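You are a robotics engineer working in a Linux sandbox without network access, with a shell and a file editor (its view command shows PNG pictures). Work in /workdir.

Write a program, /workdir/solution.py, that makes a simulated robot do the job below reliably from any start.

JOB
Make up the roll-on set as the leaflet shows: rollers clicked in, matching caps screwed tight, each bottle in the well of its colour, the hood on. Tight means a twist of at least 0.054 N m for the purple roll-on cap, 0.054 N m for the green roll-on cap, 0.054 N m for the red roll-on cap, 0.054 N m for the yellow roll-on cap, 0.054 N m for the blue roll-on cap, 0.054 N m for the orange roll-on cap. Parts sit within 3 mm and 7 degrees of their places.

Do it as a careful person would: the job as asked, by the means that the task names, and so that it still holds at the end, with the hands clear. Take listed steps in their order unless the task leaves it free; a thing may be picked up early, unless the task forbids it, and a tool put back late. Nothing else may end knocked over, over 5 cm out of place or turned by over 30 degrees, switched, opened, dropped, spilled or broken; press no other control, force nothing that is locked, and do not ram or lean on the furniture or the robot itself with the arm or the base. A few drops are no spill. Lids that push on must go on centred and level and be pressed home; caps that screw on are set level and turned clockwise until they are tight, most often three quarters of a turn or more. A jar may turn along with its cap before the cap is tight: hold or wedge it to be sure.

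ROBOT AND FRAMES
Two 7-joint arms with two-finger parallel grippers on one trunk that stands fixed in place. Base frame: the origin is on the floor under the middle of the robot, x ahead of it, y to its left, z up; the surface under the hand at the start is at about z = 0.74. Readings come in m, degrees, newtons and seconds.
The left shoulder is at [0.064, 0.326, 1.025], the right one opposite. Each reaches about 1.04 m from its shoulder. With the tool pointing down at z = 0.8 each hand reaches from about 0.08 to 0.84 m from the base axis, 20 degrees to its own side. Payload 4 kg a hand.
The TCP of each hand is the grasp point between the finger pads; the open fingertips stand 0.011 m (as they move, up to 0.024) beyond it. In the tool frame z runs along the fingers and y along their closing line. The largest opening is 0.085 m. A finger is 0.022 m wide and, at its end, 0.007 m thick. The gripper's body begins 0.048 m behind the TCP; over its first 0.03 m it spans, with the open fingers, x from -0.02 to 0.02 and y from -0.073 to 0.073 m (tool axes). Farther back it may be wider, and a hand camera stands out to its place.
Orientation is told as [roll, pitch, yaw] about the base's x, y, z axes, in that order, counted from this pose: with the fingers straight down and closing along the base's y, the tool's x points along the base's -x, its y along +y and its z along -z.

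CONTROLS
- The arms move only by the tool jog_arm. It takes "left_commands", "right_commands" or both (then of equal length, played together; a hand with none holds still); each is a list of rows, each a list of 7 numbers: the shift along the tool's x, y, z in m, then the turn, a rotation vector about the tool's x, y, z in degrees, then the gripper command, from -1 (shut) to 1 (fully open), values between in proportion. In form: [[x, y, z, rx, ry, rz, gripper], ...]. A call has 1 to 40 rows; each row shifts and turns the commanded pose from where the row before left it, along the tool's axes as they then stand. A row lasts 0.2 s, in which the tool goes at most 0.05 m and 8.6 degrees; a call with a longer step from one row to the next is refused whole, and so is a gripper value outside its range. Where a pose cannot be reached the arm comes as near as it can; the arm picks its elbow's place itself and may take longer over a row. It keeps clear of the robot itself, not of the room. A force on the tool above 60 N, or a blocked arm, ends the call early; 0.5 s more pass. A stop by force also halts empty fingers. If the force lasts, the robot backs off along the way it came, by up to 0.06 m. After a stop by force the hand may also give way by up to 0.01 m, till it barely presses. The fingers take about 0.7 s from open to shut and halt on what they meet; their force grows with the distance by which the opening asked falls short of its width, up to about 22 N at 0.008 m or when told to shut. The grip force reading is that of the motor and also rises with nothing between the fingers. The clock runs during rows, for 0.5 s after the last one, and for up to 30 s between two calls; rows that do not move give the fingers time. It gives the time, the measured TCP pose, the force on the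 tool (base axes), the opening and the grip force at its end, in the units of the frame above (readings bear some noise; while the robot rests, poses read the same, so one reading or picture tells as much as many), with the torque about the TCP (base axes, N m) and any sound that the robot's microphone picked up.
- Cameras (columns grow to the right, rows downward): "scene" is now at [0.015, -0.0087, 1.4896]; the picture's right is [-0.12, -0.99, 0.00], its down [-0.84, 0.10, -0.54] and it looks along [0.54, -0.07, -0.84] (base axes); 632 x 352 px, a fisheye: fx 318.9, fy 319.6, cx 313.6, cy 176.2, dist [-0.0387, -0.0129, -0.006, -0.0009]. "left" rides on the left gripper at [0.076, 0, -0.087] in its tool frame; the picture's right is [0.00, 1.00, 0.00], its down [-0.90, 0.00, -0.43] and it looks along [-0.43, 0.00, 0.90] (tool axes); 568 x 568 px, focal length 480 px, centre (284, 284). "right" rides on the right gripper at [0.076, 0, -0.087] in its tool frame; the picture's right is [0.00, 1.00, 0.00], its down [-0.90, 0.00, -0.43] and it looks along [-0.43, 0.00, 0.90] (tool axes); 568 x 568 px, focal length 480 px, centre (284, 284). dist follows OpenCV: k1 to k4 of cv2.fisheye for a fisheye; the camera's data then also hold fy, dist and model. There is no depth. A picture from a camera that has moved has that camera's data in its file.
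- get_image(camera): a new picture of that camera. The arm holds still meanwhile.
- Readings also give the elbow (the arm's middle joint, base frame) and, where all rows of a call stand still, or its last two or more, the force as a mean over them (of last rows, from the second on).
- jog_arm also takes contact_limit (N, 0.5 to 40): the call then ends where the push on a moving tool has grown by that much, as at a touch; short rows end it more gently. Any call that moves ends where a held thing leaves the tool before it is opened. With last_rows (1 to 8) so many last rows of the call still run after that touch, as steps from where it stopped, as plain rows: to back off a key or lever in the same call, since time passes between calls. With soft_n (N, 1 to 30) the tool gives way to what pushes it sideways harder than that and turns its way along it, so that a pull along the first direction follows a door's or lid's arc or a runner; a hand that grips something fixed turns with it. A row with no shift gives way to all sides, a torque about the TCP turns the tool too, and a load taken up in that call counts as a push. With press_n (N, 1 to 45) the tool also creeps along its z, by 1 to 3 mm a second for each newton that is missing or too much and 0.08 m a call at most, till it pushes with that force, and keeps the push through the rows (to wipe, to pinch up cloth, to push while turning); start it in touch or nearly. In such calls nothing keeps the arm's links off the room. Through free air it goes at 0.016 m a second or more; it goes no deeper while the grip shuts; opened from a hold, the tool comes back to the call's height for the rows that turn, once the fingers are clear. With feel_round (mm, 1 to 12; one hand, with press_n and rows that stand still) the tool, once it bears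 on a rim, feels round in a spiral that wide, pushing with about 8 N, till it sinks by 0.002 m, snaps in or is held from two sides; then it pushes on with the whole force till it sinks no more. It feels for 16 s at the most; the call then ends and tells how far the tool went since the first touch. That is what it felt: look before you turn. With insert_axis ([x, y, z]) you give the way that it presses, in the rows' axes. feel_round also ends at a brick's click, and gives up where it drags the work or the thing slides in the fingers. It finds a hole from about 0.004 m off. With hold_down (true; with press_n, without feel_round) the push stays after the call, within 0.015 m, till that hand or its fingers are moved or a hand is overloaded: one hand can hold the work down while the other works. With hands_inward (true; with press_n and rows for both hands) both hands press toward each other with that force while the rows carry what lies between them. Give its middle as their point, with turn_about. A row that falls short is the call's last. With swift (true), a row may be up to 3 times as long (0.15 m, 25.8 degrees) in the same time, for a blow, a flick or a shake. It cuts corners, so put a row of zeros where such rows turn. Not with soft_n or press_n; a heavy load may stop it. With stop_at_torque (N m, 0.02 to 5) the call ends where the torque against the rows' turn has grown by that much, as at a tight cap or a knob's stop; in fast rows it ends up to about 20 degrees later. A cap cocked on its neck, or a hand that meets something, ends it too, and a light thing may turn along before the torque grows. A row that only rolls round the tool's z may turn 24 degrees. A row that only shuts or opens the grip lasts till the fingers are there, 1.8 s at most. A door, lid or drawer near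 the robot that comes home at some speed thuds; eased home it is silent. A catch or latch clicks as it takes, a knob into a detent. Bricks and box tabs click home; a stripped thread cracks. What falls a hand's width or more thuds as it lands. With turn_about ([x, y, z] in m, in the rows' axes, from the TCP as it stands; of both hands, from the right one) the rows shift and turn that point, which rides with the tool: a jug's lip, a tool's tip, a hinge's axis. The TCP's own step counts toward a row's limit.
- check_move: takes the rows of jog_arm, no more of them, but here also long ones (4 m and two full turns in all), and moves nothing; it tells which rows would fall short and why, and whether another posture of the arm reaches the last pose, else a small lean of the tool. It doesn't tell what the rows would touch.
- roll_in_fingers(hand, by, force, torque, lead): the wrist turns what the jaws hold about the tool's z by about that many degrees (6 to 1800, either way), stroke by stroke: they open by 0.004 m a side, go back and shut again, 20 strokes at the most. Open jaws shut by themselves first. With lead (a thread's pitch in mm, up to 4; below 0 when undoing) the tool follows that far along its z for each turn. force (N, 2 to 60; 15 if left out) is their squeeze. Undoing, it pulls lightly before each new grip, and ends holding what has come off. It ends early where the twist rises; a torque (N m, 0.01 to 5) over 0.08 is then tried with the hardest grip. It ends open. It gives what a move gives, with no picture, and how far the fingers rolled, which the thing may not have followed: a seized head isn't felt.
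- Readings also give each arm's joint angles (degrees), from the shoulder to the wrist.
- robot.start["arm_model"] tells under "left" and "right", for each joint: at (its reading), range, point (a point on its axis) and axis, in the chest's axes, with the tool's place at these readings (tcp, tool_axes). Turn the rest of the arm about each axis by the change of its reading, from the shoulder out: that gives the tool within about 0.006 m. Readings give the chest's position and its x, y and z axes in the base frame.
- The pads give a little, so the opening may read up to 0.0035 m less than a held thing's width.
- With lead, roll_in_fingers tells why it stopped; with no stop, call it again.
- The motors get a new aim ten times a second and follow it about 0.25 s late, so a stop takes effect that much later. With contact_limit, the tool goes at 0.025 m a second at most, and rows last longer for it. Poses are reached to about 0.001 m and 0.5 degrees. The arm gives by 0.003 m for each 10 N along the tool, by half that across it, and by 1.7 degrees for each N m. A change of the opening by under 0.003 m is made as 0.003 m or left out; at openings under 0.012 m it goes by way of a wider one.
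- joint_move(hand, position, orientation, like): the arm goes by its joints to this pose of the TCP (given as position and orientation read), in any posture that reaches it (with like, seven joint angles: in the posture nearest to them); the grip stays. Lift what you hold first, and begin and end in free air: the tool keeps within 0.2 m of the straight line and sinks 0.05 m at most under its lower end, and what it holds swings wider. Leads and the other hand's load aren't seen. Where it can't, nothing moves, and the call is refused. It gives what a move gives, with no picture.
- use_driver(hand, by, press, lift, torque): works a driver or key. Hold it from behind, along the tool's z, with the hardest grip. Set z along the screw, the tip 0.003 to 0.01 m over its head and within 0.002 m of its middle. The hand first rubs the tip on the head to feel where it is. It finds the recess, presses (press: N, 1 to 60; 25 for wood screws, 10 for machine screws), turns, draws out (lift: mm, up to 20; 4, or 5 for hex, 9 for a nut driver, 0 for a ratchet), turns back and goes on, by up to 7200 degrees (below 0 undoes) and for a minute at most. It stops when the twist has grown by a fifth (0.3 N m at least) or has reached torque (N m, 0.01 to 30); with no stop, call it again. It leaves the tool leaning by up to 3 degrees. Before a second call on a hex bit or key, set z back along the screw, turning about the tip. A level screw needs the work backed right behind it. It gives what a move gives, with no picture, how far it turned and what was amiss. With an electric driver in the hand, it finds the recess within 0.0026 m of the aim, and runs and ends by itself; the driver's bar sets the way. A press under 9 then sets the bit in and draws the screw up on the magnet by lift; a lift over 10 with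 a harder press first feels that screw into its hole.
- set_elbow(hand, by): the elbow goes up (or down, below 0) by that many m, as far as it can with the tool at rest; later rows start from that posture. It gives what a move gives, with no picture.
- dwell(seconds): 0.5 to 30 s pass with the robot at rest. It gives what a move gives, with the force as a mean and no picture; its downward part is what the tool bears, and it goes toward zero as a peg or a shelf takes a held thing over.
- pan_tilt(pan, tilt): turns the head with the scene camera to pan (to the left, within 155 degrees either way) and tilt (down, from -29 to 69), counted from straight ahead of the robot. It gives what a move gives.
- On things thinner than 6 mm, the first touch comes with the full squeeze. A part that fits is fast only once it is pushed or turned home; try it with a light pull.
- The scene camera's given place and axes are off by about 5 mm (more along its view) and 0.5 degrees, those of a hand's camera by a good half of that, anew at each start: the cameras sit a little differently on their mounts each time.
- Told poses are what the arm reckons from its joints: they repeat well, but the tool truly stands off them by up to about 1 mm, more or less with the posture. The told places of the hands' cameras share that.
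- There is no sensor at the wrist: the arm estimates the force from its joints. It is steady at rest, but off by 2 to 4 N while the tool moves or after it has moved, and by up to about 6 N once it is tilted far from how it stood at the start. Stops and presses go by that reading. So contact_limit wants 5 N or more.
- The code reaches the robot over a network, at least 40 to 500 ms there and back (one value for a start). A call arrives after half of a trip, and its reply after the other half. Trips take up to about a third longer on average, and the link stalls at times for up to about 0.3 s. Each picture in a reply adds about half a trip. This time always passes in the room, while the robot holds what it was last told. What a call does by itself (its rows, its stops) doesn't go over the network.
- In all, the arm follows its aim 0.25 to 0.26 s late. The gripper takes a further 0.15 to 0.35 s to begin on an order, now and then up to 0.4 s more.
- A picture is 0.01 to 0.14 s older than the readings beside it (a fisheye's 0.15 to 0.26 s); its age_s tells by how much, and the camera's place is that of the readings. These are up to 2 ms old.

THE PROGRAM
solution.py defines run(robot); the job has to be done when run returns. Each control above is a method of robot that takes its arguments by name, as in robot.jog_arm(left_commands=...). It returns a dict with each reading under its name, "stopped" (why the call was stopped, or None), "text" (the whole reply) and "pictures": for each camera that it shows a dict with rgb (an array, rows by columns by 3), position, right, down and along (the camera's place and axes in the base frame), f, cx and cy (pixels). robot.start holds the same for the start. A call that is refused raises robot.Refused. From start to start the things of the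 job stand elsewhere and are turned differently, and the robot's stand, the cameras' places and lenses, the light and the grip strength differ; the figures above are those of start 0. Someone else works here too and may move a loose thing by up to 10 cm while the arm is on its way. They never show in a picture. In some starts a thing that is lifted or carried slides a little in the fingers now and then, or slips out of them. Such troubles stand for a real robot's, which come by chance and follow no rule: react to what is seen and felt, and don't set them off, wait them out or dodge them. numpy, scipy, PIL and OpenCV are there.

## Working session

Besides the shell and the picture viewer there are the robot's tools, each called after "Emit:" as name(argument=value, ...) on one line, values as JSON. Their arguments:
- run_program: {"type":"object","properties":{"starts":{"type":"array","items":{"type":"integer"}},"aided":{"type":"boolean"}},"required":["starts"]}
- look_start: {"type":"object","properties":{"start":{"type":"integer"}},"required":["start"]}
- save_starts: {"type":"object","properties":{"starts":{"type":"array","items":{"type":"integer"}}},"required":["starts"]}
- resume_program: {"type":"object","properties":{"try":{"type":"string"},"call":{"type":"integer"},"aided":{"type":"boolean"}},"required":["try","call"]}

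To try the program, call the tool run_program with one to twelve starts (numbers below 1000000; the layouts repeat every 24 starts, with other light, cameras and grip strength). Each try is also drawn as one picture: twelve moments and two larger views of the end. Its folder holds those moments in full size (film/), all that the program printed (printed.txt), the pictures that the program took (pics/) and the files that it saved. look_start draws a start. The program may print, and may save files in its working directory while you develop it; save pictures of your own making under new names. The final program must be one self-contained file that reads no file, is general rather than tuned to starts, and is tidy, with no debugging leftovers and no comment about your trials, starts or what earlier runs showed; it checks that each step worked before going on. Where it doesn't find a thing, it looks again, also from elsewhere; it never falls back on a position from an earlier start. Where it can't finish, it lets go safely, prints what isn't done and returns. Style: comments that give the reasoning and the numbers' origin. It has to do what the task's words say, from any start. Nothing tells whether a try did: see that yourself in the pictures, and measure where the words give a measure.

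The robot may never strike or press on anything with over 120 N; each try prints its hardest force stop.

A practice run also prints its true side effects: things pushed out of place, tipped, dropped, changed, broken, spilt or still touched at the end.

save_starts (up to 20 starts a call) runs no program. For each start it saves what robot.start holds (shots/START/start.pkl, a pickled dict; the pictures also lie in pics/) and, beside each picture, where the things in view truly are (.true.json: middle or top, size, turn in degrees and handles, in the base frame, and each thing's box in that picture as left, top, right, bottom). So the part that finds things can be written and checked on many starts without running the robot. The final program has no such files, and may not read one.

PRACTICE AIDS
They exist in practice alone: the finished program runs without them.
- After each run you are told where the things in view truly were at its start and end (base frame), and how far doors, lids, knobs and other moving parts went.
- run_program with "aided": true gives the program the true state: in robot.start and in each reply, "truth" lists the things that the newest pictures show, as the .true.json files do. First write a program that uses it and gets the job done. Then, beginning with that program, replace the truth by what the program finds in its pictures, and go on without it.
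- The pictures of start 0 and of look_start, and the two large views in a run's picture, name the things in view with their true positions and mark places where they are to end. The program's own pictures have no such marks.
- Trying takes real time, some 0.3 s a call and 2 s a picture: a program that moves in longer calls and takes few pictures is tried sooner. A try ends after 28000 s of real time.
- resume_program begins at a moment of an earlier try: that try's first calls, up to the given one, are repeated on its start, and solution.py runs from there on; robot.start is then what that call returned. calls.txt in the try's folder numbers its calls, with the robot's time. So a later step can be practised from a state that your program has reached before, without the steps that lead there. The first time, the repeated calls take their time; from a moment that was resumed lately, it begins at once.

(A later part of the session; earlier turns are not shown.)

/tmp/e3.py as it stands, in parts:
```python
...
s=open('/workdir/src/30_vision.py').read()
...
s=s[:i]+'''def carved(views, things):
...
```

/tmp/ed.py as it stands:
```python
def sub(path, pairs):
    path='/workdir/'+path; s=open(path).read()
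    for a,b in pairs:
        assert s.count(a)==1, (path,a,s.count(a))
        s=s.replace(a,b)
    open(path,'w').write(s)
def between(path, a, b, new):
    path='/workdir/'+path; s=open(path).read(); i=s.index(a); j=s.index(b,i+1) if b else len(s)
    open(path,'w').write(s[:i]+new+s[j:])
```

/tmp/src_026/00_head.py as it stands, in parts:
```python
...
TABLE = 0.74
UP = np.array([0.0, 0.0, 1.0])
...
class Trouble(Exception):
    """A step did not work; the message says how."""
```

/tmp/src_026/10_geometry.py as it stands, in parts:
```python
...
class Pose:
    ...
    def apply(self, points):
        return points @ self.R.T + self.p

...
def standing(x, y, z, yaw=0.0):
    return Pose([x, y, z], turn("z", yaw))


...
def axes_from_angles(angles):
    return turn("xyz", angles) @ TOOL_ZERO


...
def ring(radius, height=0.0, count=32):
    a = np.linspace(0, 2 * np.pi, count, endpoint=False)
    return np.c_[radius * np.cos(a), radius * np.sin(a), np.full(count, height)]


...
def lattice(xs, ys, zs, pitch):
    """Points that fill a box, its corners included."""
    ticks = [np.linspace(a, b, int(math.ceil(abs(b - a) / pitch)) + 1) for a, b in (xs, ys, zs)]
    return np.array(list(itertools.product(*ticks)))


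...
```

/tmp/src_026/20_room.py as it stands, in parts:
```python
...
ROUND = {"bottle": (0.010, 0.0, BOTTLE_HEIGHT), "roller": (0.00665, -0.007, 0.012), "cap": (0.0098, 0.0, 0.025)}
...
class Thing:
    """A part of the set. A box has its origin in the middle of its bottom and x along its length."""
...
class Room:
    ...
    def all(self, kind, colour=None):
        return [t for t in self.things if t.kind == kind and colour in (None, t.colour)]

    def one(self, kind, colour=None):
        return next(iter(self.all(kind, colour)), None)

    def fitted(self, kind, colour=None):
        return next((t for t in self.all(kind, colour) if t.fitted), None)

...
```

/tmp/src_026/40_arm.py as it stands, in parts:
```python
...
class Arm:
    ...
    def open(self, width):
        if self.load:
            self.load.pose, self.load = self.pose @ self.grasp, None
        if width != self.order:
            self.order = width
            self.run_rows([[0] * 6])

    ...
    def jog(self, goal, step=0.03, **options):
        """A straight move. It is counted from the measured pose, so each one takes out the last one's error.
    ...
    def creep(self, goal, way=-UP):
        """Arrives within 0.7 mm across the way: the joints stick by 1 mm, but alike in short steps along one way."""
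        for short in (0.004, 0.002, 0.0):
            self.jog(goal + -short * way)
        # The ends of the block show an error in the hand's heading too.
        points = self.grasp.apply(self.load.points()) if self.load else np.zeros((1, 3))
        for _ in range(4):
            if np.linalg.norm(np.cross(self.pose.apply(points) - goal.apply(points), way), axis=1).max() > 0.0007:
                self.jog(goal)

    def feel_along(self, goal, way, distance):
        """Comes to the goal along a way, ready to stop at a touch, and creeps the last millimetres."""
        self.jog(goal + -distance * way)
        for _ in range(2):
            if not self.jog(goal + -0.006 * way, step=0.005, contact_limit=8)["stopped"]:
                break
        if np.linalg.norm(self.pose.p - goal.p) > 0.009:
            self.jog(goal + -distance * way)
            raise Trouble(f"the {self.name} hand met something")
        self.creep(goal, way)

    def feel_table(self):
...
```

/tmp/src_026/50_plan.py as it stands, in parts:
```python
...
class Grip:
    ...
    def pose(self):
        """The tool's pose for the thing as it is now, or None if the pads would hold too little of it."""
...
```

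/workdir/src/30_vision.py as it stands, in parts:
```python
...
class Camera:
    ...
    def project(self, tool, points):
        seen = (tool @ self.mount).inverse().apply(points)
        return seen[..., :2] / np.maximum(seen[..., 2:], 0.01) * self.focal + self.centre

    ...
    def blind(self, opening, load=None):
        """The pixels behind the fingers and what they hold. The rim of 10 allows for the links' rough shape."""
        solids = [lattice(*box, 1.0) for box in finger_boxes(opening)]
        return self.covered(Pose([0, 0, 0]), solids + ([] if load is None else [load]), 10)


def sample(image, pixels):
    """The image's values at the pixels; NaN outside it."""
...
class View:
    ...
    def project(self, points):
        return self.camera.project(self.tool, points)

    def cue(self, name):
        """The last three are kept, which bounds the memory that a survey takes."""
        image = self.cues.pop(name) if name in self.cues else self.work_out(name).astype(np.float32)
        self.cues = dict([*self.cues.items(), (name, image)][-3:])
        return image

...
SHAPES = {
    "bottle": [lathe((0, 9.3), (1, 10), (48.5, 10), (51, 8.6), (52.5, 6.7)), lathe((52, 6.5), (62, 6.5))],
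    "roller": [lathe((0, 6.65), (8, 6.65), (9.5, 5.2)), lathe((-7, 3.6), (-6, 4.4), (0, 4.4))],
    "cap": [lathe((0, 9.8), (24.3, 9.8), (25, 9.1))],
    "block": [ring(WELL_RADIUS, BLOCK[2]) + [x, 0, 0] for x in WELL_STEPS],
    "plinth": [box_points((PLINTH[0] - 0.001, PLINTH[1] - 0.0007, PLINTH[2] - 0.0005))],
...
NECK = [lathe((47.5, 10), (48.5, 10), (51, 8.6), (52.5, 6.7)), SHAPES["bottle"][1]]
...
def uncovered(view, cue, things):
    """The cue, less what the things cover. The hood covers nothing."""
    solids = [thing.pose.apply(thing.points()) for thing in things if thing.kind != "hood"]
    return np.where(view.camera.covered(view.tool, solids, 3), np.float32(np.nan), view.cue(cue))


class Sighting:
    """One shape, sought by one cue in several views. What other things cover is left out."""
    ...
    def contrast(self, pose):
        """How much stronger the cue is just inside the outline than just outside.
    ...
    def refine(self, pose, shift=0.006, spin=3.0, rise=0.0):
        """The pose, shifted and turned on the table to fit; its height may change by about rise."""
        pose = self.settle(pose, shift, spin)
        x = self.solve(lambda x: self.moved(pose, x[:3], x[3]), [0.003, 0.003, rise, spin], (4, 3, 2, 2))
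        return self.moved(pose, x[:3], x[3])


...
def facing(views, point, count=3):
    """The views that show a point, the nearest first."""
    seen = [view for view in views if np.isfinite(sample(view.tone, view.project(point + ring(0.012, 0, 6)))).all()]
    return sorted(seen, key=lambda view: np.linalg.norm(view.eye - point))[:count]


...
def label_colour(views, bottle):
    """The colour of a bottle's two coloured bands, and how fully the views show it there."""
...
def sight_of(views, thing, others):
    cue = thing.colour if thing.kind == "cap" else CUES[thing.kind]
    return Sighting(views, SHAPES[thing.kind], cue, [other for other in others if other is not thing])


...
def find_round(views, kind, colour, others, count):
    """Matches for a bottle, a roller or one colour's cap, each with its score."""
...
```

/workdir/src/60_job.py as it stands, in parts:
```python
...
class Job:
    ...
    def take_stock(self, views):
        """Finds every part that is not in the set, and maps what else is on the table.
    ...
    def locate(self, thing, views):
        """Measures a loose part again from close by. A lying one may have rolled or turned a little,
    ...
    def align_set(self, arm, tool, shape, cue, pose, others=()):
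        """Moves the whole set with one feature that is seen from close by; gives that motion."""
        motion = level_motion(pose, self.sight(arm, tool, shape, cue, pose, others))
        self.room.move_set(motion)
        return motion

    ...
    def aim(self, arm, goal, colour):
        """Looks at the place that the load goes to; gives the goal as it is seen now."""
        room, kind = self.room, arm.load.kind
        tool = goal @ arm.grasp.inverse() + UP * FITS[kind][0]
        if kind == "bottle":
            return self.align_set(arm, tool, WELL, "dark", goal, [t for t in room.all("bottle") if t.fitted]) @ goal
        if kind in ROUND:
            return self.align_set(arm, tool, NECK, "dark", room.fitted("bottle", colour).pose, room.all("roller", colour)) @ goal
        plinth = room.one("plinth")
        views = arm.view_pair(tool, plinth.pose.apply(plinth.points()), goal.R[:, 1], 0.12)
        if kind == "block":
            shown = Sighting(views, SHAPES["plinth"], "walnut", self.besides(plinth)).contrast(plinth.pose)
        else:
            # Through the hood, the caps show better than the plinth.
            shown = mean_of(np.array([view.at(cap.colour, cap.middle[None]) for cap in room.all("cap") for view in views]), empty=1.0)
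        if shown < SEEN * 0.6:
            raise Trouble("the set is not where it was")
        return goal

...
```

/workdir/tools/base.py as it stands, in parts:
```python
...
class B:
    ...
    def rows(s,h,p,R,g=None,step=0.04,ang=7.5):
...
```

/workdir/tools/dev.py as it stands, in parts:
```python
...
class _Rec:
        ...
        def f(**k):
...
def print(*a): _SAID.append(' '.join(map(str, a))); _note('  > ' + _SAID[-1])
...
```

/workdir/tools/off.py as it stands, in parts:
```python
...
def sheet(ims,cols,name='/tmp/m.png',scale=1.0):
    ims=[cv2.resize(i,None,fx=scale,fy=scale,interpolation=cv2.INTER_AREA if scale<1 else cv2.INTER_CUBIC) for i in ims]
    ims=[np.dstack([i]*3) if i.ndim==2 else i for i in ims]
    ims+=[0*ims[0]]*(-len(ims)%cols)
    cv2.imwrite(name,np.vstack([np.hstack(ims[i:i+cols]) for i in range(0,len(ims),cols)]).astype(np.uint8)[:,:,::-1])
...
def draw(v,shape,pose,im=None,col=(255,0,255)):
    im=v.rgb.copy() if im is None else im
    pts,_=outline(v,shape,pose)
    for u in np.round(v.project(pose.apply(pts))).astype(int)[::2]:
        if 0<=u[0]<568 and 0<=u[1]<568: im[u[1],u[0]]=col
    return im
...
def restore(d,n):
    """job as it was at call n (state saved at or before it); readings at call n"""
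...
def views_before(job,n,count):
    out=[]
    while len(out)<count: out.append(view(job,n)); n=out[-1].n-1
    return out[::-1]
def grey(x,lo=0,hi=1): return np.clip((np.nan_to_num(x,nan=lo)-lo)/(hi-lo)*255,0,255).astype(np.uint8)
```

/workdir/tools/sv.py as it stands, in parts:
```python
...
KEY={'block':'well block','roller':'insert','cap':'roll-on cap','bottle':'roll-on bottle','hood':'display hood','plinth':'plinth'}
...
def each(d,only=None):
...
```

```bash
cd /workdir && cat > /tmp/ms.py <<'EOF'
exec(open('/workdir/tools/sv.py').read())
ims=[]
for d in sys.argv[1:]:
  for n,job,V,T in each(d,[0]):
    job.take_stock(V)
    print(d,len(job.room.things))
    for x in T:
        k=[k for k in KEY if KEY[k] in x['name']]
        if not k: continue
        k=k[0]
        if min([np.linalg.norm((t.middle-x['centre'])[:2]) for t in job.room.all(k)],default=1)>0.004:
            print('  missing',x)
            c=np.array(x['centre'])
            if k=='bottle':
                th=Thing('bottle',standing(*c[:2],TABLE)); near=facing(V,c,4)
                print('   contrast',sight_of(near,th,job.room.things).contrast(th.pose),label_colour(facing(V,c,9),th))
                F=find_round(V,'bottle',None,[t for t in job.room.things if t.kind!='bottle' and t.kind!='roller'],7)
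                print([(str(t),np.round(t.middle,3).tolist(),round(float(s),2)) for t,s in F])
            for v in facing(V,c,4):
                u=np.round(v.project(c)).astype(int); p=np.pad(v.rgb,((90,90),(90,90),(0,0))); ims.append(p[u[1]:u[1]+180,u[0]:u[0]+180])
if ims: sheet(ims,4,scale=2,name='/tmp/m%s.png'%sys.argv[1][-1])
EOF
export OMP_NUM_THREADS=1; (python3 /tmp/ms.py 026_start13 > /tmp/h1.txt & python3 /tmp/ms.py 022_start3 022_start4 > /tmp/h2.txt; wait); cat /tmp/h1.txt /tmp/h2.txt
```

```text
026_start13 20
  missing {'name': 'green tea tree roll-on bottle', 'centre': [0.755, 0.15, 0.771], 'size': [0.02, 0.02, 0.062], 'yaw': -78.0, 'tilt': 0, 'foot_top_z': [0.74, 0.802]}
   contrast 0.7382465066991707 ('green', np.float64(0.015577388788691707))
[('orange bottle', [0.697, -0.654, 0.771], 0.23), ('purple bottle', [0.653, -0.592, 0.75], 0.19), ('blue bottle', [0.762, 0.105, 0.771], 0.64), ('orange bottle', [0.47, 0.129, 0.771], 0.72), ('yellow bottle', [0.656, 0.142, 0.771], 0.52), ('red bottle', [0.696, 0.227, 0.771], 0.57), ('orange bottle', [0.47, 0.129, 0.771], 0.71), ('yellow bottle', [0.656, 0.142, 0.771], 0.55), ('purple bottle', [0.652, 0.223, 0.771], 0.54), ('blue bottle', [0.762, 0.105, 0.771], 0.64), ('green bottle', [0.755, 0.15, 0.771], 0.0), ('orange bottle', [0.687, -0.642, 0.771], 0.15), ('blue bottle', [0.782, -0.618, 0.75], 0.2), ('purple bottle', [0.912, 0.492, 0.771], 0.0), ('blue bottle', [0.594, -0.492, 0.771], 0.05)]
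022_start3 20
  missing {'name': 'purple lavender roll-on bottle', 'centre': [0.368, -0.074, 0.771], 'size': [0.02, 0.02, 0.062], 'yaw': -47.0, 'tilt': 0, 'foot_top_z': [0.74, 0.802]}
   contrast 0.580980439397295 ('purple', np.float64(0.0))
[('orange bottle', [0.647, -0.655, 0.771], 0.26), ('orange bottle', [0.622, -0.496, 0.771], 0.21), ('blue bottle', [0.532, -0.254, 0.771], 0.03), ('green bottle', [0.509, 0.167, 0.771], 0.72), ('purple bottle', [0.611, -0.594, 0.75], 0.16), ('yellow bottle', [0.649, 0.114, 0.771], 0.61), ('red bottle', [0.589, 0.187, 0.771], 0.57), ('purple bottle', [0.368, -0.074, 0.771], 0.0), ('green bottle', [0.509, 0.167, 0.771], 0.73), ('orange bottle', [0.476, -0.04, 0.771], 0.58), ('blue bottle', [0.55, 0.055, 0.771], 0.79), ('purple bottle', [0.611, -0.594, 0.75], 0.16), ('purple bottle', [0.593, -0.598, 0.771], 0.13), ('blue bottle', [0.809, 0.046, 0.75], 0.18)]
022_start4 20
  missing {'name': 'green tea tree roll-on bottle', 'centre': [0.374, -0.058, 0.771], 'size': [0.02, 0.02, 0.062], 'yaw': 89.0, 'tilt': 0, 'foot_top_z': [0.74, 0.802]}
   contrast 0.5068858696454925 ('purple', np.float64(0.0))
[('orange bottle', [0.646, -0.654, 0.771], 0.2), ('purple bottle', [0.368, -0.06, 0.771], 0.0), ('orange bottle', [0.621, -0.496, 0.771], 0.19), ('blue bottle', [0.653, 0.205, 0.771], 0.67), ('purple bottle', [0.619, 0.16, 0.771], 0.75), ('purple bottle', [0.374, -0.059, 0.771], 0.0), ('red bottle', [0.624, 0.283, 0.771], 0.81), ('purple bottle', [0.619, 0.16, 0.771], 0.73), ('yellow bottle', [0.632, 0.063, 0.771], 0.54), ('orange bottle', [0.529, -0.029, 0.771], 0.52), ('blue bottle', [0.653, 0.205, 0.771], 0.68), ('purple bottle', [0.61, -0.592, 0.75], 0.16), ('blue bottle', [0.807, -0.0, 0.75], 0.29), ('purple bottle', [0.592, -0.598, 0.771],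 0.14), ('blue bottle', [0.808, 0.015, 0.75], 0.29), ('blue bottle', [0.807, 0.098, 0.75], 0.24)]
```

View /tmp/m3.png

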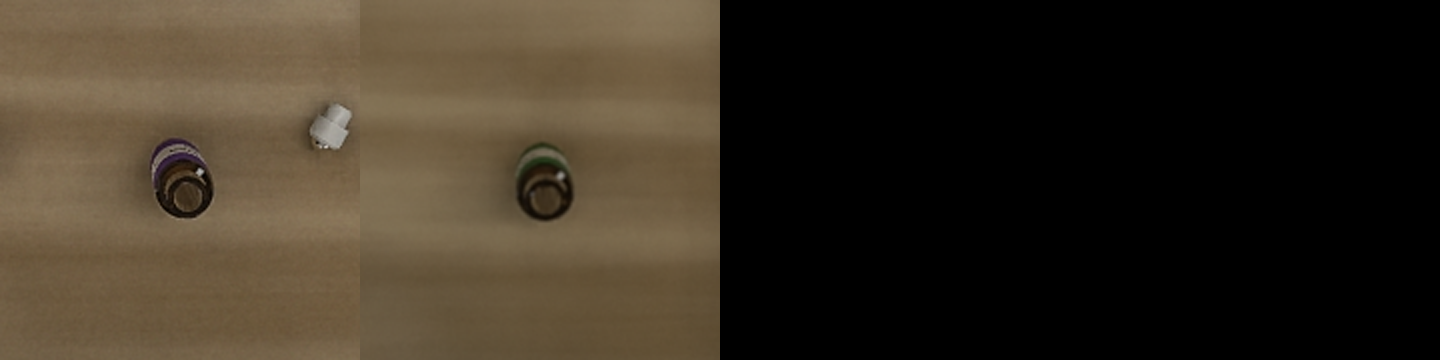

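```bash
cd /workdir && python3 /tmp/cs.py 023 026 | head -50; cat /tmp/cs.py
```

```text
align fit block        n=  8 med 0.69 | 0.52:26_15@96 0.57:23_6@94 0.64:26_12@97 0.68:26_14@89 0.69:23_8@100
align fit bottle       n= 48 med 0.60 | 0.46:26_13@282 0.49:23_8@308 0.50:26_14@261 0.52:26_15@176 0.53:26_13@346
align fit cap          n= 48 med 0.55 | 0.15:26_14@803 0.29:26_14@846 0.31:23_0@1083 0.32:23_0@1041 0.32:26_16@726
align fit hood         n= 13 med 0.54 | 0.47:26_15@1631 0.51:26_15@1806 0.51:26_15@1894 0.52:26_15@1719 0.53:26_15@1981
align fit roller       n= 48 med 0.70 | 0.50:26_14@479 0.54:23_0@397 0.54:26_15@440 0.56:26_14@528 0.56:26_16@558
align tighten cap      n=147 med 0.62 | 0.39:26_13@1104 0.40:26_13@1119 0.41:23_8@1045 0.41:26_14@1205 0.41:26_14@1238
locate block           n= 28 med 0.70 | 0.62:26_13@94 0.64:23_8@106 0.64:26_14@95 0.65:26_15@102 0.66:26_13@83
locate blue cap        n= 17 med 0.67 | 0.47:23_0@1145 0.55:26_12@1006 0.57:26_12@1013 0.60:26_16@854 0.61:26_13@934
locate bottle          n= 48 med 0.55 | 0.33:26_16@221 0.42:23_8@292 0.43:23_0@191 0.43:26_13@126 0.45:23_6@221
locate green cap       n= 16 med 0.42 | 0.26:26_13@813 0.32:23_6@764 0.32:26_13@820 0.33:23_8@743 0.36:23_8@750
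locate hood            n= 10 med 0.86 | 0.72:26_12@1429 0.73:23_0@757 0.78:23_8@1272 0.80:26_16@1257 0.81:23_0@1568
locate orange cap      n= 17 med 0.73 | 0.57:26_12@1073 0.58:26_12@1080 0.63:23_0@1224 0.65:26_13@981 0.67:26_16@899
locate purple cap      n= 16 med 0.51 | 0.39:26_13@683 0.40:23_0@969 0.42:26_12@829 0.43:23_8@697 0.44:26_13@693
locate red cap         n= 16 med 0.56 | 0.43:26_13@853 0.49:26_12@927 0.50:26_13@860 0.51:23_8@785 0.51:26_12@916
locate roller          n= 62 med 0.54 | 0.37:23_0@892 0.40:23_8@616 0.40:26_14@651 0.41:26_13@446 0.42:26_13@539
locate yellow cap      n= 17 med 0.70 | 0.58:26_14@861 0.63:23_8@829 0.66:26_12@962 0.66:26_16@790 0.69:23_6@850
import re,glob,sys,collections,numpy as np
R=collections.defaultdict(list)
for f in sorted(sum([glob.glob(f'/workdir/runs/{r}_*/notes.txt') for r in sys.argv[1:]],[])):
    d=f.split('/')[3]; step=''
    for l in open(f):
        m=re.match(r'(fit|press|tighten) (\w+)',l)
        if m: step=m.group(1)+' '+m.group(2); k=0
        m=re.match(r'\s+locate \[(\d+)\] (.*) contrast ([-\d.]+)',l)
        if m: R['locate '+(m.group(2) if 'cap' in m.group(2) else m.group(2).split()[-1])].append((float(m.group(3)),d[1:3]+'_'+d[9:],m.group(1)))
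        m=re.match(r'\s+align \[(\d+)\].* contrast ([-\d.]+)',l)
        if m: R['align '+step].append((float(m.group(2)),d[1:3]+'_'+d[9:],m.group(1)))
for k,v in sorted(R.items()):
    v.sort(); print('%-22s n=%3d med %.2f |'%(k,len(v),v[len(v)//2][0]),' '.join('%.2f:%s@%s'%x for x in v[:5]))
```

```bash
cd /workdir && grep -n -B6 -A6 "\[803\]" runs/026_start14/notes.txt | cut -c1-200; grep -n -B8 -A3 "\[730\]" runs/026_start13/notes.txt | cut -c1-200; cat > /tmp/nk.py <<'EOF'
exec(open('/workdir/tools/off.py').read())
ims=[]
for d,n,col in (('026_start14',803,'green'),('026_start14',846,'red'),('023_start0',1083,'red')):
    job=restore(d,n); V=views_before(job,n,2)
    b=job.room.fitted('bottle',col); others=job.room.all('roller',col)
    S=Sighting(V,NECK,'dark',others); f=S.refine(b.pose,0.007,0,0.0005); print(S.contrast(f),(f.p-b.pose.p)*1000)
    for v in V:
        u=np.round(v.project(f.apply(UP*0.055))).astype(int)
        for im in (draw(v,NECK,f),np.dstack([grey(uncovered(v,'dark',others),-0.3,1.5)]*3)):
            p=np.pad(im,((70,70),(70,70),(0,0))); ims.append(p[u[1]:u[1]+140,u[0]:u[0]+140])
sheet(ims,4,scale=2.5)
EOF
OMP_NUM_THREADS=1 python3 /tmp/nk.py
```

```text
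142-  plan green cap (0.567,0.318) left (0, -12, 0) cost 0.4
143-  lead -0.57
144-  lead 0.66
145-  locate [782] green cap contrast 0.44 err [ 0.4 -0.6 -0.8] h -0 tilt 90
146-  table [790] 0.0 (vision -0.6)
147-  !! [796] joint_move was refused: it found no way there; nothing moved
148:  align [803] moved [-0.4 -0.6 -0.5] yaw -0.00 contrast 0.15 err [-0.6 -0.4 -0.5] tilt 0
149-  inhand [805] w=0.0200 c0 0.22 c 0.19 shift [-1.1 -0.   2.4] spin -5.8 | err [ 0.6  0.6 -1. ] tilt 1
150-  lead 0.00
151-  down [809] -1.1
152-  lowered [809] [-0.3  0.2 -1.1]
153-fit cap red  (call 811, t=1608, real 1195, cpu 128)
154-  lead -0.35
125-  locate [693] purple cap contrast 0.44 err [ 0.1 -1.  -0.1] h -0 tilt 90
126-  table [701] 0.2 (vision 0.1)
127-  align [713] moved [-0.4  0.8 -0.5] yaw -0.00 contrast 0.55 err [ 0.   0.6 -0.5] tilt 0
128-  inhand [715] w=0.0200 c0 0.25 c 0.30 shift [ 1.7  0.  -2.6] spin 3.3 | err [-0.2  0.   0.8] tilt 0
129-  lead 0.00
130-  down [719] 0.7
131-  lowered [719] [-0.4 -0.1  0.7]
132-fit cap green  (call 721, t=1260, real 992, cpu 121)
133:  !! [730] the green cap is not where it was
134-  > the green cap is not where it was; looking again
135-survey   (call 734, t=1293, real 1008, cpu 121)
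136-  missed []
0.15085568340763325 [-0.4154 -0.564  -0.5121]
0.28896475108002834 [ 0.3421  0.2438 -0.275 ]
0.30903105243868717 [-0.531  -0.2233 -0.5473]
```

View /tmp/m.png

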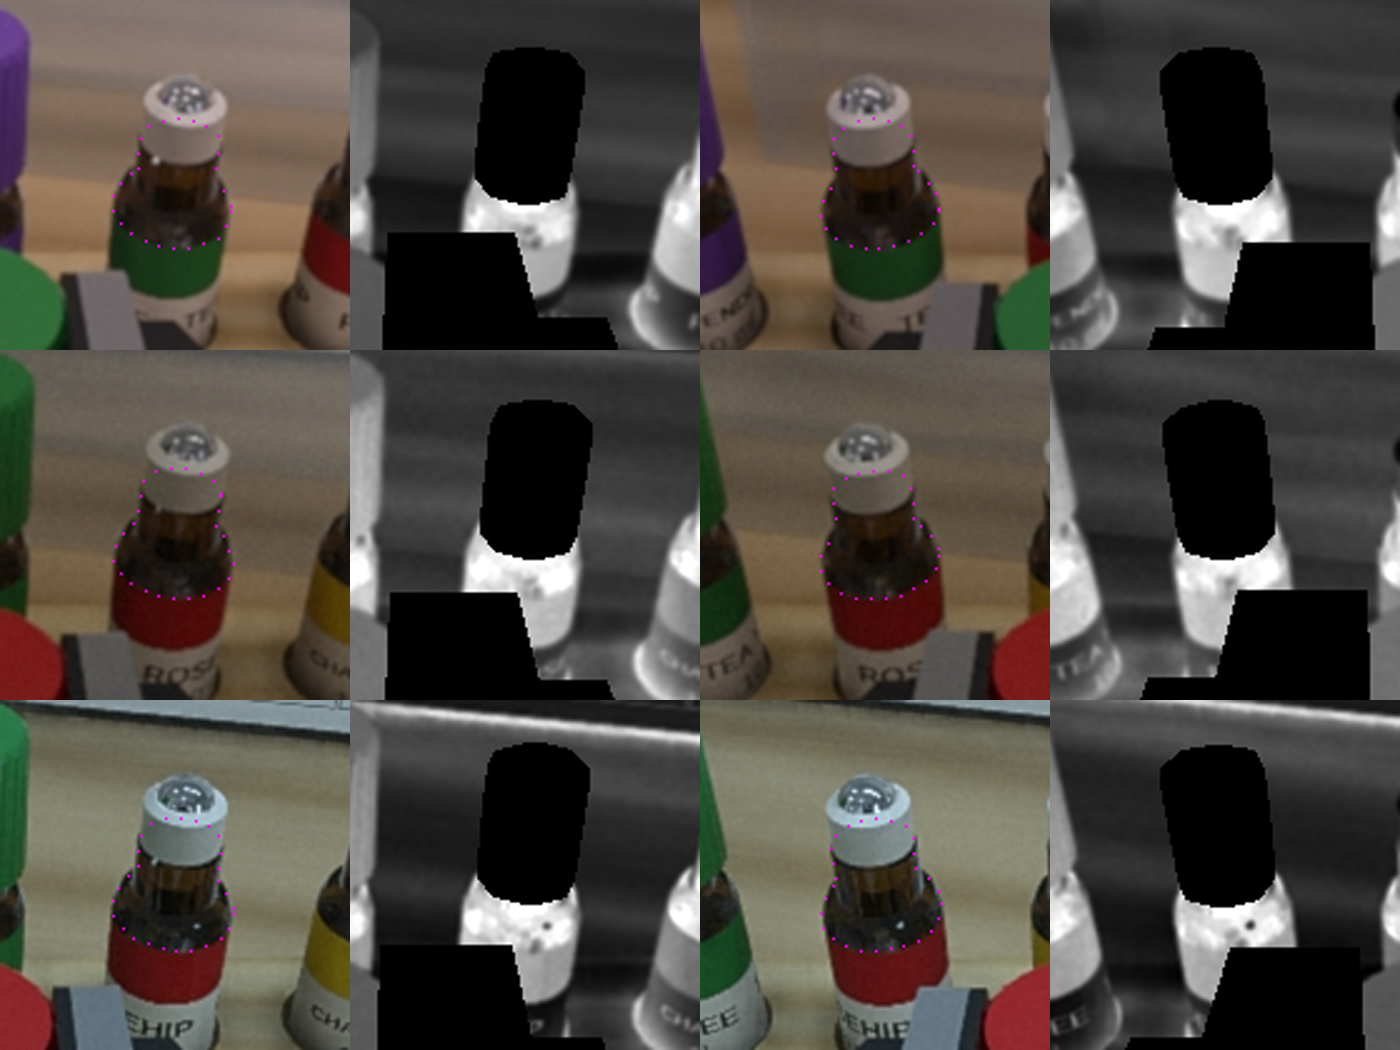

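```bash
cd /workdir && cat > /tmp/nk2.py <<'EOF'
exec(open('/workdir/tools/off.py').read())
import re
R=[]
for d in sys.argv[1:]:
    step=None; L=None; cases=[]
    for l in open(f'/workdir/runs/{d}/notes.txt'):
        m=re.match(r'(fit|press|tighten) (\w+) (\w+)',l)
        if m: step=m.groups()
        m=re.match(r'\s+align \[(\d+)\]',l)
        if m and step[:2]==('fit','cap'): cases.append((int(m.group(1)),step[2]))
    L=readlog(d); _rl=readlog; readlog=lambda d:L
    for n,col in cases:
        job=restore(d,n); V=views_before(job,n,2)
        for v in V:
            arm=v.arm; v.tone[arm.camera.blind(v.width,lattice((-0.02,0.02),(-0.01,0.01),(0.0,0.022),1.0))]=np.nan
        b=job.room.fitted('bottle',col); r=job.room.one('roller',col)
        t=[x for v in V for x in v.truth if 'roll-on bottle' in x['name'] and col in x['name']]
        row=[]
        for others in ([r],[Thing('roller',r.pose+UP*0.007)]):
            S=Sighting(V,NECK,'dark',others); f=S.refine(b.pose,0.007,0,0.0005)
            row+=[S.contrast(f),*(1000*(f.p-t[0]['centre'])[:2] if t else (np.nan,)*2)]
        R.append(row)
    readlog=_rl
R=np.array(R); np.set_printoptions(precision=2)
print('n',len(R),'min',np.nanmin(R,0),'\nmax',np.nanmax(R,0),'\nmean',np.nanmean(R,0),'\nstd',np.nanstd(R,0))
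EOF
export OMP_NUM_THREADS=1; (python3 /tmp/nk2.py 026_start12 026_start13 026_start14 026_start15 > /tmp/h1.txt 2>&1 & python3 /tmp/nk2.py 023_start0 023_start6 023_start8 026_start16 > /tmp/h2.txt 2>&1; wait); cat /tmp/h1.txt /tmp/h2.txt
```

```text
n 24 min [ 0.16 -0.63 -0.7   0.25 -0.93 -0.75] 
max [0.87 2.41 0.6  0.83 2.47 0.57] 
mean [ 0.56  0.43 -0.08  0.59  0.5  -0.08] 
std [0.15 0.93 0.37 0.13 0.94 0.35]
n 24 min [ 0.31 -1.44 -2.04  0.38 -1.29 -1.96] 
max [0.81 2.88 0.46 0.83 2.83 0.43] 
mean [ 0.53  0.14 -0.19  0.58  0.24 -0.18] 
std [0.15 0.95 0.5  0.12 0.88 0.49]
```

```bash
cd /workdir && cat > /tmp/e17.py <<'EOF'
exec(open('/tmp/ed.py').read())
sub('src/60_job.py',[("""        if kind in ROUND:
            return self.align_set(arm, tool, NECK, "dark", room.fitted("bottle", colour).pose, room.all("roller", colour)) @ goal
""","""        if kind in ROUND:
            # A roller hides what is above the neck; its plug is inside and hides nothing.
            above = [Thing("roller", roller.pose + -ROUND["roller"][1] * UP) for roller in room.all("roller", colour)]
            return self.align_set(arm, tool, NECK, "dark", room.fitted("bottle", colour).pose, above) @ goal
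""")])
EOF
python3 /tmp/e17.py
cat > /tmp/gc.py <<'EOF'
exec(open('/workdir/tools/off.py').read())
ims=[]
for d,n,k in (('026_start13',730,1),('026_start13',813,1),('026_start13',820,2),('023_start6',764,2),('023_start8',743,1)):
    job=restore(d,n); V=views_before(job,n,k); c=job.room.one('cap','green')
    try: job.locate(c,V); r='ok'
    except Trouble as e: r=str(e)
    print(d,n,r,sight_of(V,c,job.room.things).contrast(c.pose))
    v=V[0]; u=np.round(v.project(c.middle)).astype(int)
    tone=sample(v.tone,v.project(c.middle+ring(0.004,0,6)))-v.camera.wood; print(tone.mean(0))
    for im in (draw(v,SHAPES['cap'],c.pose),np.dstack([grey(v.cue('green'))]*3)):
        p=np.pad(im,((70,70),(70,70),(0,0))); ims.append(p[u[1]:u[1]+140,u[0]:u[0]+140])
sheet(ims,4,scale=2)
EOF
OMP_NUM_THREADS=1 python3 /tmp/gc.py
```

```text
026_start13 730 the green cap is not where it was 0.0
[-0.1468 -0.0114 -0.0439]
026_start13 813 ok 0.5694081348934904
[-0.8267  0.884   0.5082]
026_start13 820 ok 0.6586210678894442
[-0.732   0.8858  0.5177]
023_start6 764 ok 0.49533323284410774
[nan nan nan]
023_start8 743 ok 0.6465405277666669
[-0.6074  0.8214  0.5328]Traceback (most recent call last):
  File "/tmp/gc.py", line 12, in <module>
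    sheet(ims,4,scale=2)
    ~~~~~^^^^^^^^^^^^^^^
  File "<string>", line 27, in sheet
cv2.error: OpenCV(4.12.0) /io/opencv/modules/imgproc/src/resize.cpp:4208: error: (-215:Assertion failed) !ssize.empty() in function 'resize'
```

```bash
cd /workdir && for d in 026_start12 026_start14 023_start6 023_start0; do echo == $d; grep -B5 -A7 '!!' runs/$d/notes.txt | grep -v "joint_move was\|^--" | grep -B4 -A8 '!!' | cut -c1-260 | grep -v "down \[\|lowered\|missed\|align"; done | head -150
```

```text
== 026_start12
fit roller blue  (call 507, t=877, real 756, cpu 92)
  plan ASIDE (0.52,0.00) roller (0.723,-0.232) right (90, 0, 0) cost 8.1
  locate [517] roller contrast 0.65 err [-0.4  0.4  0.5] tilt 90
  table [525] -0.0 (vision -0.1)
  !! [527] the fingers did not get the roller
  > the fingers did not get the roller; looking again
survey   (call 533, t=927, real 789, cpu 99)
  lead -0.02
  lead 0.03
  lead -0.11
  lead 0.39
  lead -0.07
  stock hood(0.765,-0.068), purple cap(0.446,-0.172L), green cap(0.701,0.220L), red cap(0.545,0.129L), yellow cap(0.572,-0.270L), blue cap(0.776,-0.269L), orange cap(0.383,-0.012L), roller(0.665,-0.236L), roller(0.779,-0.223L)
fit roller blue  (call 608, t=1054, real 885, cpu 125)
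  plan roller (0.665,-0.236) right (0, 0, 5) cost 8.6
  locate [614] roller contrast 0.56 err [-0.2 -0.6  0.3] tilt 90
  !! [626] the right hand does not feel the table
  > the right hand does not feel the table; looking again
survey   (call 631, t=1116, real 914, cpu 127)
  lead 0.10
  lead -0.06
  lead 0.08
  lead 1.09
== 026_start14
fit roller purple  (call 301, t=618, real 564, cpu 77)
  plan roller (0.415,-0.086) right (0, -3, 0) cost 0.2
  locate [308] roller contrast 0.58 err [-0.   0.   1.1] tilt 90
  table [316] 0.1 (vision 0.4)
  !! [318] the fingers did not get the roller
  > the fingers did not get the roller; looking again
survey   (call 323, t=667, real 587, cpu 79)
  lead 0.10
  lead -0.24
  lead 0.00
  lead 0.00
  plan green cap (0.567,0.318) left (0, -12, 0) cost 0.4
== 023_start6
fit roller blue  (call 488, t=825, real 584, cpu 68)
  plan roller (0.627,-0.193) right (0, -3, 0) cost 0.1
  locate [497] roller contrast 0.59 err [-0.4 -0.4  0.7] tilt 90
  table [505] -0.6 (vision 0.0)
  !! [507] the fingers did not get the roller
  > the fingers did not get the roller; looking again
survey   (call 512, t=870, real 611, cpu 69)
  lead 0.00
  lead 0.90
  stock hood(0.830,-0.120), purple cap(0.560,-0.326L), green cap(0.643,0.031L), red cap(0.720,0.186L), yellow cap(0.715,-0.217L), blue cap(0.637,-0.386L), orange cap(0.661,0.107L), roller(0.755,-0.223L), roller(0.542,-0.206L)
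fit roller blue  (call 586, t=997, real 699, cpu 89)
  locate [718] purple cap contrast 0.58 err [-0.6 -0.6 -0.1] h 0 tilt 90
== 023_start0
press roller blue  (call 578, t=1115, real 750, cpu 76)
     [587 jog_arm] stopped in row 19 (right hand): the force on the tool changed by as much as was asked; the ['heard: snap'] z=0.8413 F=[2.1, -4.0, 3.4] 
fit roller orange  (call 589, t=1134, real 761, cpu 77)
  DRAG roller
  !! [589] no hand can bring the roller to its place
  > no hand can bring the roller to its place; looking again
survey   (call 597, t=1157, real 775, cpu 81)
  lead 0.00
  lead 0.13
  lead 0.02
  lead 0.00
  lead 0.00
  stock hood(0.747,0.010), purple cap(0.457,-0.224L), green cap(0.626,0.220L), red cap(0.496,0.311L), yellow cap(0.497,-0.043L), blue cap(0.365,-0.278L), orange cap(0.575,0.265L), roller(0.783,-0.239L)
fit roller orange  (call 671, t=1295, real 869, cpu 103)
  DRAG roller
  !! [671] no hand can bring the roller to its place
  > no hand can bring the roller to its place; looking again
survey   (call 674, t=1331, real 887, cpu 108)
  lead -0.14
  stock hood(0.747,0.010), purple cap(0.457,-0.224L), green cap(0.626,0.220L), red cap(0.496,0.311L), yellow cap(0.497,-0.043L), blue cap(0.365,-0.278L), orange cap(0.575,0.265L), roller(0.784,-0.239L)
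fit roller orange  (call 747, t=1465, real 977, cpu 128)
  DRAG roller
fit roller orange  (call 774, t=1545, real 1021, cpu 134)
  DRAG roller
  locate [783] roller contrast 0.47 err [-0.7 -0.9  0.2] tilt 90
fit roller orange  (call 792, t=1582, real 1047, cpu 140)
  plan ASIDE (0.48,0.08) roller (0.784,-0.215) right (90, 60, 0) cost 19.0
  !! [805] the roller is not where it was
  > the roller is not where it was; looking again
survey   (call 812, t=1636, real 1083, cpu 149)
  lead 1.00
  lead 0.09
  lead 0.03
  lead 0.00
```

```bash
cd /workdir && cat > /tmp/ft.py <<'EOF'
exec(open('/workdir/tools/off.py').read())
job=restore('026_start12',626)
for n in range(615,630):
    name,k,r=job.L[n]
    print(n,name,{a:b for a,b in k.items() if 'commands' not in a},len(k.get('right_commands',[])),np.array(r['right_position']),r['right_orientation'],r['right_wrist_force'],r['right_width'],(r['stopped'] or '')[:40])
V=views_before(job,614,2)
sheet([v.rgb for v in V],2)
EOF
OMP_NUM_THREADS=1 python3 /tmp/ft.py; sed -n '/call 631/,/press roller/p' runs/026_start12/notes.txt | grep -v lead | cut -c1-250 | head -30
```

```text
615 jog_arm {} 3 [ 0.674  -0.243   0.8266] [-5.0, -0.4, 177.1] [-0.1, -1.0, 3.0] 0.0256 
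616 jog_arm {} 2 [ 0.6733 -0.2401  0.7974] [-4.8, 0.1, 177.1] [-0.8, -0.1, 1.5] 0.0256 
617 jog_arm {'contact_limit': 8} 6 [ 0.6741 -0.239   0.7737] [-4.8, 0.1, 177.6] [-0.9, 0.1, 3.1] 0.0256 
618 jog_arm {} 2 [ 0.6749 -0.238   0.7737] [-5.1, 0.0, 177.2] [0.6, -0.3, 5.8] 0.0256 
619 jog_arm {} 2 [ 0.6749 -0.2379  0.7735] [-4.9, 0.2, 177.2] [-0.1, -0.8, 10.4] 0.026 
620 jog_arm {} 2 [ 0.6749 -0.2377  0.7734] [-4.8, 0.5, 177.2] [-2.2, 0.1, 17.9] 0.026 
621 jog_arm {} 2 [ 0.6751 -0.2376  0.7733] [-4.6, 0.2, 177.3] [-1.9, -0.1, 24.7] 0.026 
622 jog_arm {} 2 [ 0.6753 -0.2376  0.7734] [-5.1, 0.5, 177.2] [-4.1, -0.8, 33.1] 0.026 
623 jog_arm {} 2 [ 0.6753 -0.238   0.7735] [-4.5, 0.3, 177.3] [-4.0, -1.8, 39.6] 0.0264 
624 jog_arm {} 2 [ 0.6756 -0.2379  0.7735] [-4.7, 0.3, 177.2] [-4.3, -2.4, 46.4] 0.0264 
625 jog_arm {'contact_limit': 5} 10 [ 0.677  -0.2383  0.7735] [-4.3, 0.4, 177.1] [0.0, -0.9, 5.4] 0.0256 stopped in row 5 (right hand): the force
626 jog_arm {'contact_limit': 5} 10 [ 0.6769 -0.2382  0.7736] [-4.5, 0.3, 177.1] [0.6, -0.3, 2.7] 0.0256 stopped in row 6 (right hand): the force
627 jog_arm {} 1 [ 0.6768 -0.2383  0.7733] [-4.6, 0.3, 177.1] [1.1, -0.3, 1.4] 0.0328 
628 jog_arm {} 6 [ 0.677  -0.2423  0.8235] [-4.6, 0.3, 177.1] [1.3, -0.1, 1.1] 0.0328 
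629 jog_arm {} 3 [ 0.6771 -0.2428  0.8537] [-4.6, 0.3, 177.1] [-0.5, 0.1, 1.1] 0.0328 
survey   (call 631, t=1116, real 914, cpu 127)
  missed []
  stock hood(0.765,-0.068), purple cap(0.446,-0.172L), green cap(0.701,0.221L), red cap(0.544,0.129L), yellow cap(0.572,-0.269L), blue cap(0.776,-0.270L), orange cap(0.383,-0.012L), roller(0.665,-0.236L), roller(0.779,-0.223L)
fit roller blue  (call 705, t=1239, real 1001, cpu 146)
  plan roller (0.665,-0.236) right (0, 0, 5) cost 3.7
  locate [711] roller contrast 0.56 err [-0.4 -0.4 -0.3] tilt 90
  table [720] -0.4 (vision 0.1)
  align [732] moved [ 0.6 -0.3 -0.4] yaw 0.00 contrast 0.68 err [ 1.4  0.6 -0.4] tilt 0
  down [738] 0.8
  lowered [738] [1.4 0.1 0.8]
press roller blue  (call 740, t=1311, real 1043, cpu 147)
```

View /tmp/m.png

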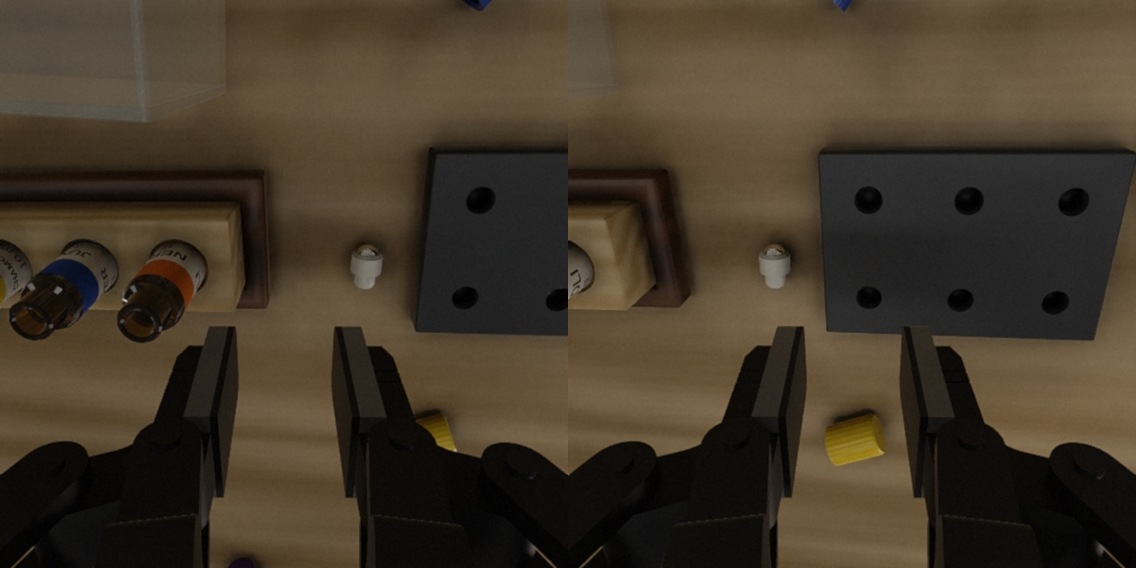

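```bash
cd /workdir && cat > /tmp/st.py <<'EOF'
exec(open('/workdir/tools/off.py').read())
E=[]
for d in sys.argv[1:]:
    L=readlog(d); last=L[0][2]
    for n,(name,k,r) in enumerate(L):
        if isinstance(r,str) or 'left_position' not in r: continue
        if name=='jog_arm' and len(k)==1:
            h='left' if 'left_commands' in k else 'right'; rows=np.array(k[h+'_commands'])
            s=rows[:,:3].sum(0)
            if len(rows)==2 and 0.001<np.linalg.norm(s)<0.006:
                w=axes_from_angles(last[h+'_orientation'])@s; m=np.array(r[h+'_position'])-last[h+'_position']
                E.append((1000*((w-m)@w/np.linalg.norm(w)),1000*np.linalg.norm(w),d,n))
        last=r
e=np.array([x[0] for x in E]); print(len(e),np.percentile(e,[1,10,50,90,99,99.7])); print([(round(a,1),round(b,1),c,d) for a,b,c,d in sorted(E)[-14:]])
EOF
OMP_NUM_THREADS=1 python3 /tmp/st.py 026_start13 026_start14 026_start16 023_start8 | sed 's/np.float64//g'
```

```text
834 [-1.0913 -0.6256 -0.0733  0.5096  0.9462  1.1303]
[((0.9), (1.7), '023_start8', 890), ((0.9), (4.2), '023_start8', 276), ((0.9), (4.7), '026_start14', 147), ((0.9), (1.7), '026_start14', 443), ((0.9), (4.0), '023_start8', 310), ((0.9), (2.0), '026_start14', 136), ((1.0), (1.8), '026_start16', 799), ((1.0), (2.0), '026_start14', 1209), ((1.0), (1.5), '026_start13', 598), ((1.0), (1.5), '026_start13', 1365), ((1.1), (1.8), '026_start16', 935), ((1.2), (4.8), '023_start8', 526), ((1.2), (1.8), '026_start14', 286), ((1.5), (3.7), '026_start13', 284)]
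```

```bash
cd /workdir && cat > /tmp/e18.py <<'EOF'
exec(open('/tmp/ed.py').read())
sub('src/40_arm.py',[('''        """Arrives within 0.7 mm across the way: the joints stick by 1 mm, but alike in short steps along one way."""
        for short in (0.004, 0.002, 0.0):
            self.jog(goal + -short * way)
''','''        """Arrives within 0.7 mm across the way: the joints stick by 1 mm, but alike in short steps along one way.
        False if a step ends over 2 mm short: something is in the way, and further steps would lean on it."""
        for short in (0.004, 0.002, 0.0):
            self.jog(goal + -short * way)
            if (goal.p - self.pose.p) @ way > short + 0.0022:
                return False
'''),
('''                self.jog(goal)

    def feel_along''','''                self.jog(goal + way * ((self.pose.p - goal.p) @ way))
        return True

    def feel_along'''),
('''        if np.linalg.norm(self.pose.p - goal.p) > 0.009:
            self.jog(goal + -distance * way)
            raise Trouble(f"the {self.name} hand met something")
        self.creep(goal, way)
''','''        if np.linalg.norm(self.pose.p - goal.p) > 0.009 or not self.creep(goal, way):
            self.jog(goal + -distance * way)
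            raise Trouble(f"the {self.name} hand met something")
''')])
EOF
python3 /tmp/e18.py; tools/mk.sh; OMP_NUM_THREADS=1 timeout 500 python3 tools/fake.py 17 2>&1 | tail -5; pgrep -fa mem.log
```

```text
built
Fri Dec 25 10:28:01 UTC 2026
                           ~~~^^^
  File "/workdir/tools/fake.py", line 92, in dry
    k,seed=(list(map(int,arg.split(':')))+[0])[:2]; things,foreign,table,start=ROOMS[k]
                                                                               ~~~~~^^^
KeyError: 17
```

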